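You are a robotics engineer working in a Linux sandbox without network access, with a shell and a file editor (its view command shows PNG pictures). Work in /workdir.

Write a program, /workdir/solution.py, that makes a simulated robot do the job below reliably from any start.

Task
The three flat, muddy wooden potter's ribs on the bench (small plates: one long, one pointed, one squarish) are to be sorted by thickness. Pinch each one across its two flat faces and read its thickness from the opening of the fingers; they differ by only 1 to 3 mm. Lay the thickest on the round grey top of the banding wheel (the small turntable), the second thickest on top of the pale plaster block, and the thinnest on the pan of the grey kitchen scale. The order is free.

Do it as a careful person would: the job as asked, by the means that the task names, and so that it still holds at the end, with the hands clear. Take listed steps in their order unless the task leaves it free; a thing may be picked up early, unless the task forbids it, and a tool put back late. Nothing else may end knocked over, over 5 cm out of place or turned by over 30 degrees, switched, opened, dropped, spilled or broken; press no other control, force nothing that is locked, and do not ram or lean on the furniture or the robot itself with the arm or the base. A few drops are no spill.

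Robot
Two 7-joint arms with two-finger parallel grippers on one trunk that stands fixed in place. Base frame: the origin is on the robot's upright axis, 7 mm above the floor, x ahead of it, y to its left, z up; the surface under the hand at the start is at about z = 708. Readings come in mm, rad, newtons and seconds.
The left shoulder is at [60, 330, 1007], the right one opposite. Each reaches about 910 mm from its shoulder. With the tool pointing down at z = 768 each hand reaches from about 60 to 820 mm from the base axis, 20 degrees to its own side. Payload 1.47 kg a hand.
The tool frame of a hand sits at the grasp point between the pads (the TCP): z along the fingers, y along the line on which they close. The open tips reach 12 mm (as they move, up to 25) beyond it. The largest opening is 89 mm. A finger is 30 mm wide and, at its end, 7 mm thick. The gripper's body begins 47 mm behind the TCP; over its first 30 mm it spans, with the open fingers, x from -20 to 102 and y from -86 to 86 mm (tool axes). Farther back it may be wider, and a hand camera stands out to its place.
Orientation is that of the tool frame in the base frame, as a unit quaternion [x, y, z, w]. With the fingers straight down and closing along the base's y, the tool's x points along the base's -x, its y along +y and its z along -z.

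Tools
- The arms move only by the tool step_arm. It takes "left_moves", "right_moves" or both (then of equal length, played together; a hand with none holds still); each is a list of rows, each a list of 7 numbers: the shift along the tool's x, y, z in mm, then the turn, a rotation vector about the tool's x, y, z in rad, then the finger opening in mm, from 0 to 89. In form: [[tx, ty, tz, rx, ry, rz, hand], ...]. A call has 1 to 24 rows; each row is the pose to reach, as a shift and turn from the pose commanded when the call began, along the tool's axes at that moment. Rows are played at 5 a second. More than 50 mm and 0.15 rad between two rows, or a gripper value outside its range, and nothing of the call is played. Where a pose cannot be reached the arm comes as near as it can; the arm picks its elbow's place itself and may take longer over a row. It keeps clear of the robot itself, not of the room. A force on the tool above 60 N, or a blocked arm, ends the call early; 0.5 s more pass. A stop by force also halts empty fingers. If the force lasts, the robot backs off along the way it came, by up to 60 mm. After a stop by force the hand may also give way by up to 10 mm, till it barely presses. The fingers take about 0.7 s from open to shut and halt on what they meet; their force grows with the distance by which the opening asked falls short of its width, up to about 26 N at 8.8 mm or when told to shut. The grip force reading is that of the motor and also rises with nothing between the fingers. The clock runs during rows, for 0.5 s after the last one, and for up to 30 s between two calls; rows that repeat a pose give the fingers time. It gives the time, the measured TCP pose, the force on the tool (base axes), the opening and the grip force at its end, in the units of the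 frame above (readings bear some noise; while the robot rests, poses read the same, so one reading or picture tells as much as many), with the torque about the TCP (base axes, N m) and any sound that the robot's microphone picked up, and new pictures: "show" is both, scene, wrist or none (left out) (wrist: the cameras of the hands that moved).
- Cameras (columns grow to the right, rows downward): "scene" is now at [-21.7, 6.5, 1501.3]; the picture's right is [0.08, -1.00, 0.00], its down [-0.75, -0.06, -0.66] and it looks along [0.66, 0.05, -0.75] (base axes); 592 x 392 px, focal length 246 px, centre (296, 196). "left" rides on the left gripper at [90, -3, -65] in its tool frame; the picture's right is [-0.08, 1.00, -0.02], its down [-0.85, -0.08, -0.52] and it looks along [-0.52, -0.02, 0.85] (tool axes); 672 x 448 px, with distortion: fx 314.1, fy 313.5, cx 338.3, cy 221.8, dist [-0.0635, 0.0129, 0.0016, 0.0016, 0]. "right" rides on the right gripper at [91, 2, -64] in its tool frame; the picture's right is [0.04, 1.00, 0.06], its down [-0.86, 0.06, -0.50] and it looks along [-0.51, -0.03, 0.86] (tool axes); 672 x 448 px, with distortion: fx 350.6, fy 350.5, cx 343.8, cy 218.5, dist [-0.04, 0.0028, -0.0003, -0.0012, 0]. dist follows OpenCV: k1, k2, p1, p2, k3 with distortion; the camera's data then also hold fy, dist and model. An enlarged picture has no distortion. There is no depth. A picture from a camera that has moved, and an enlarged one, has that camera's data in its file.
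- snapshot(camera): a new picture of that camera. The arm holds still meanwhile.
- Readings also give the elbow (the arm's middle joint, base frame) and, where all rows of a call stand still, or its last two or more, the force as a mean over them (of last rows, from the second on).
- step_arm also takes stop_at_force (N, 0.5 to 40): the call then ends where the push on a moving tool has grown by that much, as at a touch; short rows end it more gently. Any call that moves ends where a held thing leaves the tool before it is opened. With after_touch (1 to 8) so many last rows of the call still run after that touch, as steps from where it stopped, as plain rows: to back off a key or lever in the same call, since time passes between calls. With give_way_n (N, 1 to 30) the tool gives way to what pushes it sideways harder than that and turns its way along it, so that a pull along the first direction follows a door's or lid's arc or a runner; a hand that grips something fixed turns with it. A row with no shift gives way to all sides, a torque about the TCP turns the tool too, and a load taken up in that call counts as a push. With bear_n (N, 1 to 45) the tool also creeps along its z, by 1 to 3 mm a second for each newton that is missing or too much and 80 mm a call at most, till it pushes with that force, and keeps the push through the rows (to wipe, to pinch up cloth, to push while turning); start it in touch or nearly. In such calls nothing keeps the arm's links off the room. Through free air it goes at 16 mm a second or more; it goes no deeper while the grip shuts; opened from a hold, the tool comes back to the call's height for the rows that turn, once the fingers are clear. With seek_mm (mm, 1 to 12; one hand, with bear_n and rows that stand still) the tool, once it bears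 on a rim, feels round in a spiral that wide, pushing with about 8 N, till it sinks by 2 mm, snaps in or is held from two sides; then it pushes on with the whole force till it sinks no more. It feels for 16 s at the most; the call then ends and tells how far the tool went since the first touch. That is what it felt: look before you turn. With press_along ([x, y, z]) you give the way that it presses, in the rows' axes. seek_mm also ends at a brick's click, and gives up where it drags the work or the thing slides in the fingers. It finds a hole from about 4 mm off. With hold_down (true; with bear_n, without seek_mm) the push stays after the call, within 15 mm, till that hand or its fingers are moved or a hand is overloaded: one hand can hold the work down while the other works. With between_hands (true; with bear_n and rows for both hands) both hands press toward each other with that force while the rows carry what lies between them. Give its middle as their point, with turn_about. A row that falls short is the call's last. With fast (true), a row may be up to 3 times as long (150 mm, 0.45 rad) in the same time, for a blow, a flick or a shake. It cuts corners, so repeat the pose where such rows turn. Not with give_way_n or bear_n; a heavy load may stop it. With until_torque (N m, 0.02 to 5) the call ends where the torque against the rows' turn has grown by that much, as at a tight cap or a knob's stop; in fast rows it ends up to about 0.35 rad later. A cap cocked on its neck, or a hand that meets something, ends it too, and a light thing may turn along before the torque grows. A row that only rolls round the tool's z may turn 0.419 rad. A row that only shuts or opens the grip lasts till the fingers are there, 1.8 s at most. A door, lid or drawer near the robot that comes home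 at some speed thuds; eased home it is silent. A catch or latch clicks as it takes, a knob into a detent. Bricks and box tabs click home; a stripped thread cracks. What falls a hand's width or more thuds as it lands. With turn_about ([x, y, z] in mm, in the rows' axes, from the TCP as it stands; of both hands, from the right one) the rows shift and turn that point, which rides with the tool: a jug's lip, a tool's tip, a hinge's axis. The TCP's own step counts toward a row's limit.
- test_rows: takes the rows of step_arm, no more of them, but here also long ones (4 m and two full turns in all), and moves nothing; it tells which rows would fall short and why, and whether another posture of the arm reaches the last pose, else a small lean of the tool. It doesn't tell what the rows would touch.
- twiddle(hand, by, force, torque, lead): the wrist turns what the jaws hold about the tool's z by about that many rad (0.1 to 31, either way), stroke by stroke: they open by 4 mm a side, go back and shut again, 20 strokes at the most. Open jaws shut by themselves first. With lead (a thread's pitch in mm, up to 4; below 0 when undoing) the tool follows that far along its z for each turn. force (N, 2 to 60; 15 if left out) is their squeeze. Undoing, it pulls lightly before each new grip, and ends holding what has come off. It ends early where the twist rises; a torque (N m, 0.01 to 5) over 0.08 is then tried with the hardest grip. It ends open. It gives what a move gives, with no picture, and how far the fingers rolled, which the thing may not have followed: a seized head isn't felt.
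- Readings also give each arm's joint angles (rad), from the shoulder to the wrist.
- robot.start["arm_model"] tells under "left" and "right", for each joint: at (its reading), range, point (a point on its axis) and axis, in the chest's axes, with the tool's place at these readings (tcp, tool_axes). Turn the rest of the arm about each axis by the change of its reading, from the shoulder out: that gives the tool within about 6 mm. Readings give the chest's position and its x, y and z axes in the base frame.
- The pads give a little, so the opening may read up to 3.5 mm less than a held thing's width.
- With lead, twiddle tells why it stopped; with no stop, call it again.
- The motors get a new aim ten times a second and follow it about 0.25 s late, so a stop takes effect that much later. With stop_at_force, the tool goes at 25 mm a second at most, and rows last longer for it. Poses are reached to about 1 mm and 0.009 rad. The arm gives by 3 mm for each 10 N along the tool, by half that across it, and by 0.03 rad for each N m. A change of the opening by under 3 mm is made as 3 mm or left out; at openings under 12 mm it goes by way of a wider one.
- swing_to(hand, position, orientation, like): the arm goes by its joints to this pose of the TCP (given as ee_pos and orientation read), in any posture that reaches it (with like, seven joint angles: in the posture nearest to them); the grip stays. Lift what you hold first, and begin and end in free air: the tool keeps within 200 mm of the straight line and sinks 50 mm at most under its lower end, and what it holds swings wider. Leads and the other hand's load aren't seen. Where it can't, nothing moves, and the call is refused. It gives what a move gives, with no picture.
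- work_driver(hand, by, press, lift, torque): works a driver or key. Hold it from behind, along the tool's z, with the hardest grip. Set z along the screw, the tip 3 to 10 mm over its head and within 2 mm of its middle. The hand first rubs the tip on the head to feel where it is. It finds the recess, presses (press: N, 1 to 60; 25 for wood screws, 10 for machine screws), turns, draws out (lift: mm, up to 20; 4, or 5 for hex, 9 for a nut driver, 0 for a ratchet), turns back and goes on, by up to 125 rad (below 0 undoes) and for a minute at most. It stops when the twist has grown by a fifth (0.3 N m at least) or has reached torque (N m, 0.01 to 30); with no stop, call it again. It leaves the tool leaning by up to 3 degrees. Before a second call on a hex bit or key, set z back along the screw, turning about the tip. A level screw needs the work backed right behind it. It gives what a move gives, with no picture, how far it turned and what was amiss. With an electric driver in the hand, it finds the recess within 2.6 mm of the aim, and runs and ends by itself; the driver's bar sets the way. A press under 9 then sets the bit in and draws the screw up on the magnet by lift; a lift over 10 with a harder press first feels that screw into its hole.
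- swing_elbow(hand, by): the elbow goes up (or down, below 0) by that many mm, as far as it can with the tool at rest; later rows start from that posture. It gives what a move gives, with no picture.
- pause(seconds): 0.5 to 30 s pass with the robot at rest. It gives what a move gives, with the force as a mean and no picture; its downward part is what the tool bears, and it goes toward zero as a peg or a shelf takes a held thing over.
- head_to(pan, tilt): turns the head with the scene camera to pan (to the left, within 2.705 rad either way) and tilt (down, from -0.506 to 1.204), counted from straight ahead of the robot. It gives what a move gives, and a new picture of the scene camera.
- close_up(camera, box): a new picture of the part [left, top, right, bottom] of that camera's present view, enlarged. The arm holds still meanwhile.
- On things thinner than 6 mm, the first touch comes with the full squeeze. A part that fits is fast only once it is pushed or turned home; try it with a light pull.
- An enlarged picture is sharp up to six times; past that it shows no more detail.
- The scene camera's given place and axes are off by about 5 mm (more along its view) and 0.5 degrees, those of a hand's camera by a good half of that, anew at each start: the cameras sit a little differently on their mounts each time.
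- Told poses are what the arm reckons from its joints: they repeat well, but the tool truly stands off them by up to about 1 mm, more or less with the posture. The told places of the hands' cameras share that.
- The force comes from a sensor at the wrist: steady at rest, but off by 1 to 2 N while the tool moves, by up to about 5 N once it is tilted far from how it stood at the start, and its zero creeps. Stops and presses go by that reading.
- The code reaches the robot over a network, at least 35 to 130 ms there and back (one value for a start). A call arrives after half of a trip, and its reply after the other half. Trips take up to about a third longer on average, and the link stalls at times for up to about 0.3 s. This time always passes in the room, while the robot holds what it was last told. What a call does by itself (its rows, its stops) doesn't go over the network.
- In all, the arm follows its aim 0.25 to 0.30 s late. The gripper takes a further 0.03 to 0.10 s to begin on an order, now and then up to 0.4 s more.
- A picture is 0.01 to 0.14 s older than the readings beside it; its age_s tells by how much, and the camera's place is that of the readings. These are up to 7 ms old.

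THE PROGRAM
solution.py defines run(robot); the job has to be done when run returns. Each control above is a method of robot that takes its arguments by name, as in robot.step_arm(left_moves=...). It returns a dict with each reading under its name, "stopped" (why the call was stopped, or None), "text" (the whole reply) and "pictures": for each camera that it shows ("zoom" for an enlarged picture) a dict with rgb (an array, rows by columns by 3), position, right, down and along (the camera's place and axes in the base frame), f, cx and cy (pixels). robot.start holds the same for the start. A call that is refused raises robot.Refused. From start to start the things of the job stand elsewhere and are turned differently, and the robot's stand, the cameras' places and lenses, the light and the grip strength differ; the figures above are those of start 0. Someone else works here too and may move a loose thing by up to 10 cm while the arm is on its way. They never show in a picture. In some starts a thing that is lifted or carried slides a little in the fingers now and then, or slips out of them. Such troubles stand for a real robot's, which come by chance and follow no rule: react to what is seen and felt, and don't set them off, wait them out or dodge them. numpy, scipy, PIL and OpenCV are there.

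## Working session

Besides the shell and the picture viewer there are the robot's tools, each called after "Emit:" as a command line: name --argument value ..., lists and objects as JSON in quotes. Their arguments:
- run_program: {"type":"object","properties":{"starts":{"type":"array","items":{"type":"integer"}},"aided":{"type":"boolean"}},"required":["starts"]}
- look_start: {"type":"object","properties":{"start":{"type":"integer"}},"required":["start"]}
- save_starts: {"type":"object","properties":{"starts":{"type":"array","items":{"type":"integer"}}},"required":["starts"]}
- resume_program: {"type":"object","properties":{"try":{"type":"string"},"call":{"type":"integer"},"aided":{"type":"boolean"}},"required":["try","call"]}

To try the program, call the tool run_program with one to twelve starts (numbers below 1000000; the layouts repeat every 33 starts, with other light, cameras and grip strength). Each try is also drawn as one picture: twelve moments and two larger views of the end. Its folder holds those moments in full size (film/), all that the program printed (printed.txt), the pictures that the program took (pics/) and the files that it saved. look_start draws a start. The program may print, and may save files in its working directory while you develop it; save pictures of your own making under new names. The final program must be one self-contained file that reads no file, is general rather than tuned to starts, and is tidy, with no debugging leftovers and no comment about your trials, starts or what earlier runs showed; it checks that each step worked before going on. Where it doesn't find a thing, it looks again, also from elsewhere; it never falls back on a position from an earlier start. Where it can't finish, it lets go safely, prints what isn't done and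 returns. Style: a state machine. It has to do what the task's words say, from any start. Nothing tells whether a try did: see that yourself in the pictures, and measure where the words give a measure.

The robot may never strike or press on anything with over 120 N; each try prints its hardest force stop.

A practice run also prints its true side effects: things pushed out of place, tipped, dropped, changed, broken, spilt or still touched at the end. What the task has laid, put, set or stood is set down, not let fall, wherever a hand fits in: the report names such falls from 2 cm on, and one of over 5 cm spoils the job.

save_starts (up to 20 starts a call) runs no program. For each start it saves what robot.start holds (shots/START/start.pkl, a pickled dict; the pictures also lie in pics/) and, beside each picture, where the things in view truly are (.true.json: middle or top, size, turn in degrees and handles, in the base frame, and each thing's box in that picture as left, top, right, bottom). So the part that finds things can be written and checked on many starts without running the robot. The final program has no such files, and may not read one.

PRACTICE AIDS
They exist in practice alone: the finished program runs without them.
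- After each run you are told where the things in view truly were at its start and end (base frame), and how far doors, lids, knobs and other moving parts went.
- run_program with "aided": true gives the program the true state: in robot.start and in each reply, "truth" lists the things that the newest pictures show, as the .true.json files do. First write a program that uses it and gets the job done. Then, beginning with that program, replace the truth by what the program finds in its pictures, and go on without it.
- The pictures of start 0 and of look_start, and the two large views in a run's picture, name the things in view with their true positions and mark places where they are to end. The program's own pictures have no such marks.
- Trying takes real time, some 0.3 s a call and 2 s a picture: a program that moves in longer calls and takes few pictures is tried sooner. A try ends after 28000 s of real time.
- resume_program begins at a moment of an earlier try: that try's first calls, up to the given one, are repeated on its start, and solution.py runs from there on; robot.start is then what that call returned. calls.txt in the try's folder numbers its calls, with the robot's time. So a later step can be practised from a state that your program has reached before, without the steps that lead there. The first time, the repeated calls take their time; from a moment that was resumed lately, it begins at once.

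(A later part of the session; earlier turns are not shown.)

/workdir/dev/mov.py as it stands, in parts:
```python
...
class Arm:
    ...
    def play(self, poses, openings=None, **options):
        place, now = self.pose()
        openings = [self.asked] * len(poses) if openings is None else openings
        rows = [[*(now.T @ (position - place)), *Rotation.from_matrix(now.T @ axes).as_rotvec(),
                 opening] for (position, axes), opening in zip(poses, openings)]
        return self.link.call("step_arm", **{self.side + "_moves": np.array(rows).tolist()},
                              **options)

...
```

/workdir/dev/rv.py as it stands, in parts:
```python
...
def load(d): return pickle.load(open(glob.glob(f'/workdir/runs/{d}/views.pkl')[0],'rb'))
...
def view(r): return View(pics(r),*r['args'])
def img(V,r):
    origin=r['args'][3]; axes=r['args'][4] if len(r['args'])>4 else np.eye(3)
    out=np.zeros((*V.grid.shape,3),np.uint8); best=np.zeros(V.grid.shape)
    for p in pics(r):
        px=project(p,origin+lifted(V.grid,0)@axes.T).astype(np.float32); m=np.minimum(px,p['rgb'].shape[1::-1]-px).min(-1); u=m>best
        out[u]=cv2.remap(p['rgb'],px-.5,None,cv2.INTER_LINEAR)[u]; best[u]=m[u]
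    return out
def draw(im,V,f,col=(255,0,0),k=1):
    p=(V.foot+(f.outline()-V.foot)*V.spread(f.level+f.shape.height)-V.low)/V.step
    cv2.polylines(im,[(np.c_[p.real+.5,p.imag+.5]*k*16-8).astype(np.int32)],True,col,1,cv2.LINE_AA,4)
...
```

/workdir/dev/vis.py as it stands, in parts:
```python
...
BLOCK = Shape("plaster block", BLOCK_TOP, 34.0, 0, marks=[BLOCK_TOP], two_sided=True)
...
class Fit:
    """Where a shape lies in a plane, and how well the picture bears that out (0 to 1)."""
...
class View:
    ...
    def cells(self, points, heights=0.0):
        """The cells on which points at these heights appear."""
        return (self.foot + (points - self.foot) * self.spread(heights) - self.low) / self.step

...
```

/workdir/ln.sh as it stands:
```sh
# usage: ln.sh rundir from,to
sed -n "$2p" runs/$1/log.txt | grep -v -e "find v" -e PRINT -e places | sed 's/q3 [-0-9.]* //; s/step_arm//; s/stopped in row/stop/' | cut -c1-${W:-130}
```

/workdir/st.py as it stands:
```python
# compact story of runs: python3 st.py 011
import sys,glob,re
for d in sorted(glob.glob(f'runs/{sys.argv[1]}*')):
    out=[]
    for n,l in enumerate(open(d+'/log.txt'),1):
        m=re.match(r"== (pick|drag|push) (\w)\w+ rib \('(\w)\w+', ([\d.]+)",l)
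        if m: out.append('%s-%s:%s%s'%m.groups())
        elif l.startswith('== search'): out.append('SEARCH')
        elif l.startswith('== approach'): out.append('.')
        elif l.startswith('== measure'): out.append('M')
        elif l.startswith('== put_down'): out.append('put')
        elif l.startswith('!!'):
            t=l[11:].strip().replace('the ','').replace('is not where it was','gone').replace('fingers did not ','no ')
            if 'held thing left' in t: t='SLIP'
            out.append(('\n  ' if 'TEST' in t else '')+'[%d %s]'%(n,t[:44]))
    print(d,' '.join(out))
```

```bash
cd /workdir; python3 st.py 020; grep -A13 "== pick squarish rib ('right" runs/020_start23/log.txt | grep -v "find v" | sed 's/q3 [-0-9.]* //; s/step_arm//' | cut -c1-120 | head -30; grep -A11 "== pick long rib ('left" runs/020_start23/log.txt | grep -v "find v" | sed 's/q3 [-0-9.]* //; s/step_arm//' | cut -c1-120 | tail -12
```

```text
runs/020_start23 . . pick-l:l0.0 [40 long rib gone] . . pick-l:l0.0 M put . . pick-p:l0.0 M put . . pick-s:l0.0 [213 SLIP] . . pick-s:l0.0 [259 SLIP] . . pick-s:l0.0 M put . . . pick-p:r0.0 [392 SLIP] . . . pick-l:l0.0 [455 SLIP] . . pick-l:l0.0 . . pick-p:r0.0 . pick-s:r0.0 [611 SLIP] . pick-s:r0.0
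== pick squarish rib ('right', 0.0) bench 724.1 cpu 66
  #324 537.2  r [303.9, 23.9, 816.4] op 75.5 F [0.3, 0.4, 0.1] g 0.1 q7 1.49  
  #325 539.8  r [303.6, 23.5, 770.1] op 75.5 F [0.0, 0.2, 0.1] g 0.0 q7 1.52  
    again squar(305.6,20.1) yaw172 sz0.94 lv0 s0.86 slope 0.00 d 3.3
  #327 541.8  r [305.6, 22.8, 766.2] op 75.5 F [0.1, 0.4, 0.0] g 0.1 q7 1.52  
  #328 544.9  r [306.6, 22.0, 741.2] op 75.5 F [0.2, 0.3, 1.0] g 0.3 q7 1.55 stopped in row 13 (right hand): the force o
  #329 547.7  r [307.0, 22.0, 746.0] op 57.6 F [0.0, 0.1, 0.4] g 17.2 q7 1.54  
     TRUE square [301.0, 26.0, 727.0] 175.0 0
  #330 549.0  r [307.0, 22.0, 746.0] op 57.6 F [0.0, 0.2, 0.3] g 26.7 q7 1.54  
  #331 550.3  r [306.9, 21.9, 770.9] op 28.8 F [0.0, 0.2, 0.1] g 2.9 q7 1.52 stopped in row 3 (right hand): the held thi
     TRUE square [299.0, 26.0, 727.0] 175.0 0
!! SETBACK stopped in row 3 (right hand): the held thing left the tool; the commanded pose is now the measured one
== recover squarish rib ('right', 0.0) bench 724.1 cpu 66
--
== pick squarish rib ('right', 0.0) bench 724.1 cpu 75
  #346 578.0  r [299.6, 18.8, 815.6] op 76.0 F [0.5, 0.5, 0.2] g 0.0 q7 1.44  
  #347 580.5  r [299.8, 18.4, 770.8] op 76.0 F [0.1, 0.3, 0.4] g 0.1 q7 1.47  
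    again squar(301.1,15.2) yaw175 sz0.94 lv0 s0.86 slope 0.00 d 3.0
  #349 581.6  r [302.3, 17.7, 765.3] op 76.0 F [-0.1, 0.6, 0.2] g 0.1 q7 1.49  
  #350 584.6  r [302.1, 17.5, 741.3] op 76.0 F [0.0, 0.8, 0.8] g 0.4 q7 1.52 stopped in row 12 (right hand): the force o
  #351 587.9  r [301.8, 16.8, 746.0] op 57.6 F [-0.6, 0.5, 0.8] g 17.3 q7 1.50  
     TRUE square [296.0, 20.0, 727.0] 179.0 0
  #352 589.2  r [301.9, 16.8, 746.0] op 57.6 F [-0.1, 0.7, 0.1] g 26.8 q7 1.50  
  #353 590.5  r [301.9, 16.5, 770.5] op 57.6 F [0.0, 0.5, -0.4] g 26.6 q7 1.48  
     TRUE square [296.0, 20.0, 752.0] 179.0 0
    again squar(2.3,-7.7) yaw-156 sz0.91 lv0 s0.70 slope 0.00 d 6.0
--
== pick long rib ('left', 0.0) bench 724.1 cpu 60
  #270 448.4  l [429.8, -159.3, 819.1] op 51.5 F [-0.5, -0.5, 0.4] g 0.1 q7 -0.26  
  #271 450.9  l [428.9, -159.4, 773.9] op 51.5 F [-0.2, -0.2, 0.6] g 0.1 q7 -0.25  
    again long (429.6,-158.0) yaw90 sz1.06 lv0 s0.84 slope 0.00 d 0.8
  #273 452.0  l [428.7, -158.3, 768.1] op 51.5 F [-0.5, -0.4, 0.1] g 0.0 q7 -0.25  
  #274 454.8  l [428.9, -158.4, 746.3] op 51.5 F [-0.8, -0.3, 0.8] g 0.1 q7 -0.25 stopped in row 11 (left hand): the for
  #275 458.4  l [429.0, -158.2, 748.5] op 33.3 F [-0.5, -0.5, 0.6] g 3.7 q7 -0.25 stopped in row 10 (left hand): the hel
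     TRUE long w [431.0, -158.0, 728.0] 90.0 0
  #276 459.9  l [429.0, -158.2, 748.6] op 33.3 F [-0.5, -0.1, 0.9] g 25.6 q7 -0.25  
  #277 461.2  l [428.5, -157.6, 773.3] op 33.3 F [-0.6, 0.2, 0.2] g 25.3 q7 -0.25  
     TRUE long w [431.0, -158.0, 753.0] 90.0 0
```

```bash
cd /workdir; python3 st.py 019_start31; python3 st.py 019_start26; sh ln.sh 019_start26 340,372; sed -n 1,40p runs/019_start31/log.txt | grep -v "#" | cut -c1-200
```

```text
runs/019_start31 SEARCH . pick-l:l0.0 [60 long rib gone] SEARCH . . pick-l:l0.0 [114 SLIP] SEARCH . . pick-l:l0.0 [180 SLIP] SEARCH . pick-p:l0.0 [237 SLIP] SEARCH . pick-p:l0.0 M put . pick-s:l0.0 M put [385 SLIP] . . pick-l:l0.0 M put . . pick-p:r0.0 . pick-s:r0.0 . pick-l:l0.1 [609 SLIP] . pick-l:l0.0 [647 SLIP] . pick-l:l0.0 M put . pick-l:l0.1 [771 SLIP] . pick-l:l0.1 [824 SLIP] . pick-l:l0.1
runs/019_start26 . . pick-l:l0.0 M put . . pick-p:l0.0 M put . . pick-s:l0.0 [178 squarish rib gone] . . pick-s:l0.0 [225 SLIP] . . pick-s:l0.0 [276 SLIP] . . pick-s:l0.0 M put [360 squarish rib did not touch down as it should] . . pick-l:l0.1 . . . pick-p:r0.0 . . . pick-s:r0.0
  #194 326.7 pause r [416.0, -48.0, 808.2] op 5.3 F [-0.3, 0.0, 0.1] g 26.0 q7 -0.93  
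  #195 327.5  l [414.6, -2.2, 793.0] op 70.0 F [-0.3, 0.3, 0.8] g 0.0 q7 0.87  
  #196 328.9  l [414.7, -2.1, 793.2] op 58.1 F [-0.3, 0.5, 0.5] g 28.3 q7 0.86  
     TRUE square [415.0, -11.0, 777.0] 117.0 40
  #197 330.3  r [416.0, -48.0, 808.2] op 26.1 F [-0.4, -0.1, 0.1] g 0.2 q7 -0.93  
  #198 332.5  r [415.8, -162.8, 905.1] op 26.1 F [-0.4, 0.1, -0.3] g 0.1 q7 -0.70  
  #199 334.6 swing_to r [280.0, -570.1, 1022.2] op 26.1 F [-0.2, 0.0, -0.6] g 0.0 q7 0.02  
== put_down squarish rib ('left', 0.0) bench 717.7 cpu 40
  #200 335.5  l [414.7, -2.2, 793.1] op 58.1 F [-0.1, 0.2, 0.3] g 28.4 q7 0.86  
  #201 341.0  l [417.1, -18.4, 780.9] op 58.1 F [-0.5, -0.2, 0.1] g 28.1 q7 -0.02  
     TRUE square [418.0, -18.0, 763.0] -20.0 9
  #202 343.3  l [415.1, -16.1, 777.4] op 58.1 F [-0.3, -0.2, 0.2] g 27.5 q7 -0.72  
     TRUE square [416.0, -19.0, 760.0] -64.0 1
  #203 344.3  l [416.0, -26.5, 777.1] op 58.1 F [-0.1, 0.0, 0.1] g 27.3 q7 -0.71  
     TRUE square [417.0, -30.0, 759.0] -64.0 0
  #204 345.8  l [416.4, -26.7, 753.9] op 56.8 F [-0.2, -0.3, -0.4] g 0.0 q7 -0.71  
     TRUE square [419.0, -32.0, 720.0] -69.0 1
  #205 346.3  l [416.3, -26.7, 754.0] op 38.3 F [0.0, -0.1, -0.2] g 3.1 q7 -0.71 stop 1 (left hand): the held thing left the tool;
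     TRUE square [419.0, -32.0, 720.0] -69.0 0
  #206 348.1  l [416.6, -26.7, 746.7] op 0.0 F [-0.1, 0.0, 0.2] g 22.2 q7 -0.71 stop 6 (left hand): the force on the tool changed 
!! SETBACK the squarish rib did not touch down as it should
== recover squarish rib ('left', 0.0) bench 717.7 cpu 40
  #207 349.2 pause r [280.0, -570.4, 1022.2] op 26.1 F [-0.2, -0.1, -0.3] g 0.2 q7 0.02  
  #208 350.6  l [416.2, -26.4, 786.9] op 0.0 F [-0.5, 0.1, -0.3] g 22.9 q7 -0.71  
  #209 352.4  l [415.5, -27.0, 888.9] op 0.0 F [-0.1, 0.4, -0.1] g 22.5 q7 -0.70  
== survey squarish rib ('left', 0.0) bench 717.7 cpu 40
  #210 356.0 swing_to l [280.9, 569.9, 1021.9] op 0.0 F [-0.1, 0.0, 0.1] g 22.8 q7 -0.01  
  #211 357.1 head_to r [280.0, -570.4, 1022.2] op 26.1 F [0.1, -0.1, -0.3] g 0.0 q7 0.02  
== touch_bench None None bench 712.0 cpu 0
     TRUE long w [493.0, 94.0, 716.0] -34.0 0
     TRUE pointe [340.0, 41.0, 715.0] -168.0 0
     TRUE plaste [437.0, -435.0, 729.0] -57.0 0
     TRUE square [356.0, -196.0, 715.0] 16.0 0
    find v0 r700 bandi(773.7,150.0) yaw13 sz0.97 lv0 s0.81  
    find v0 r700 plast(442.4,-430.8) yaw-58 sz1.02 lv0 s0.50 next 0.38 
    find v0 r700 kitch(690.1,-219.6) yaw7 sz1.02 lv0 s0.72 next 0.47 
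    find v0 r700 long (497.1,100.9) yaw-34 sz1.04 lv0 s0.81 next 0.61 
    find v0 r700 point(344.3,45.6) yaw-169 sz1.06 lv0 s0.85 next 0.56 
    find v0 r700 squar(353.5,-189.1) yaw15 sz1.02 lv0 s0.85 next 0.52 
   places ['bandi(773.7,150.0) yaw13 sz0.97 lv0 s0.81', 'kitch(690.1,-219.6) yaw7 sz1.02 lv0 s0.72', 'point(344.3,45.6) yaw-169 sz1.06 lv0 s0.85', 'squar(353.5,-189.1) yaw15 sz1.02 lv0 s0.85', 'long (
== survey None None bench 712.5 cpu 9
    find v1 r700 bandi(773.7,148.1) yaw1 sz0.97 lv0 s0.82  
    find v1 r700 plast(442.1,-430.3) yaw-57 sz1.02 lv0 s0.50 next 0.37 
    find v1 r700 kitch(689.5,-219.5) yaw7 sz1.02 lv0 s0.72 next 0.47 
    find v1 r700 long (496.5,100.9) yaw-34 sz1.04 lv0 s0.81 next 0.58 
    find v1 r700 point(344.1,45.6) yaw-169 sz1.06 lv0 s0.85 next 0.55 
    find v1 r700 squar(353.4,-189.0) yaw15 sz1.01 lv0 s0.85 next 0.52 
   places ['bandi(773.7,148.1) yaw1 sz0.97 lv0 s0.82', 'kitch(689.5,-219.5) yaw7 sz1.02 lv0 s0.72', 'squar(353.4,-189.0) yaw15 sz1.01 lv0 s0.85', 'point(344.1,45.6) yaw-169 sz1.06 lv0 s0.85', 'long (4
== search None None bench 712.5 cpu 17
    find v2 r700 plast(241.2,-92.4) yaw27F sz1.01 lv0 s0.43 next 0.43 
    find v3 r700 plast(244.0,308.0) yaw165 sz1.01 lv0 s0.38 next 0.37 
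    find v4 r700 plast(607.8,576.9) yaw26 sz0.92 lv0 s0.38 next 0.37 
    find v5 r700 plast(752.2,328.5) yaw-162F sz1.04 lv0 s0.34 next 0.32 
```

```bash
cd /workdir; grep "plast(4[34]" runs/019_start31/log.txt | grep "find v" | cut -c1-100 | head -30; cd dev; python3 - <<'E'
from rv import *
R=load('019_start31'); r=R[1]; V=view(r); im=img(V,r)
f=Fit(BLOCK,*[q for q in r['finds'] if q[0]=='plaster block'][0][5][0])
c=V.cells(np.array([f.at]),34)[0]; x,y=int(c.real),int(c.imag)
k=4; big=cv2.resize(im,None,fx=k,fy=k,interpolation=cv2.INTER_CUBIC); b2=big.copy(); draw(b2,V,f,(0,0,255),k)
s=np.s_[(y-90)*k:(y+90)*k,(x-90)*k:(x+90)*k]
cv2.imwrite('/workdir/a.png',np.hstack([big[s],b2[s]])[...,::-1])
E
```

```text
    find v0 r700 plast(442.4,-430.8) yaw-58 sz1.02 lv0 s0.50 next 0.38 
    find v1 r700 plast(442.1,-430.3) yaw-57 sz1.02 lv0 s0.50 next 0.37 
    find v7 r700 plast(441.3,-437.8) yaw-57 sz1.01 lv0 s0.67 next 0.50 
    find v10 r700 plast(442.2,-430.4) yaw-58 sz1.02 lv0 s0.49 next 0.40 
    find v16 r700 plast(441.5,-437.6) yaw-57 sz1.01 lv0 s0.67 next 0.50 
    find v20 r700 plast(442.0,-430.3) yaw-58 sz1.02 lv0 s0.49 next 0.37 
    find v26 r700 plast(441.8,-437.7) yaw-57 sz1.01 lv0 s0.67 next 0.51 
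    find v31 r700 plast(442.1,-430.3) yaw-58 sz1.02 lv0 s0.50 next 0.39 
    find v37 r700 plast(441.5,-437.8) yaw-57 sz1.01 lv0 s0.66 next 0.52 
    find v41 r700 plast(442.2,-430.4) yaw-58 sz1.02 lv0 s0.50 next 0.39 
    find v47 r700 plast(441.7,-437.8) yaw-57 sz1.01 lv0 s0.68 next 0.51 
    find v56 r700 plast(442.1,-430.4) yaw-58 sz1.02 lv0 s0.51 next 0.38 
    find v62 r700 plast(440.7,-438.8) yaw-58 sz1.01 lv0 s0.77 next 0.57 
    find v68 r12 plast(445.2,-436.0) yaw-58 sz0.98 lv-34 s0.33  share 0.53 -> 0.62
    find v69 r700 plast(440.4,-439.2) yaw-57 sz1.01 lv0 s0.69 next 0.54 
    find v69 r35 plast(440.4,-439.2) yaw-57 sz1.01 lv0 s0.69 next 0.42 
    find v81 r700 plast(441.5,-427.4) yaw-57 sz0.97 lv0 s0.43 next 0.39 
    find v81 r35 plast(441.5,-427.4) yaw-57 sz0.97 lv0 s0.43 next 0.27 
    find v84 r700 plast(441.6,-427.5) yaw-58 sz0.97 lv0 s0.42 next 0.41 
    find v84 r35 plast(434.7,-424.9) yaw-49 sz0.96 lv0 s0.42 next 0.29 
    find v93 r700 plast(441.5,-427.1) yaw-57 sz0.97 lv0 s0.43 next 0.41 
    find v93 r35 plast(441.5,-427.1) yaw-57 sz0.97 lv0 s0.43 next 0.31 
    find v98 r700 plast(441.7,-427.4) yaw-58 sz0.97 lv0 s0.43 next 0.41 
    find v98 r35 plast(441.7,-427.4) yaw-58 sz0.97 lv0 s0.43 next 0.27 
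    find v106 r700 plast(441.6,-427.5) yaw-58 sz0.96 lv0 s0.44 next 0.41 
    find v106 r35 plast(441.6,-427.5) yaw-58 sz0.96 lv0 s0.44 next 0.25 
```

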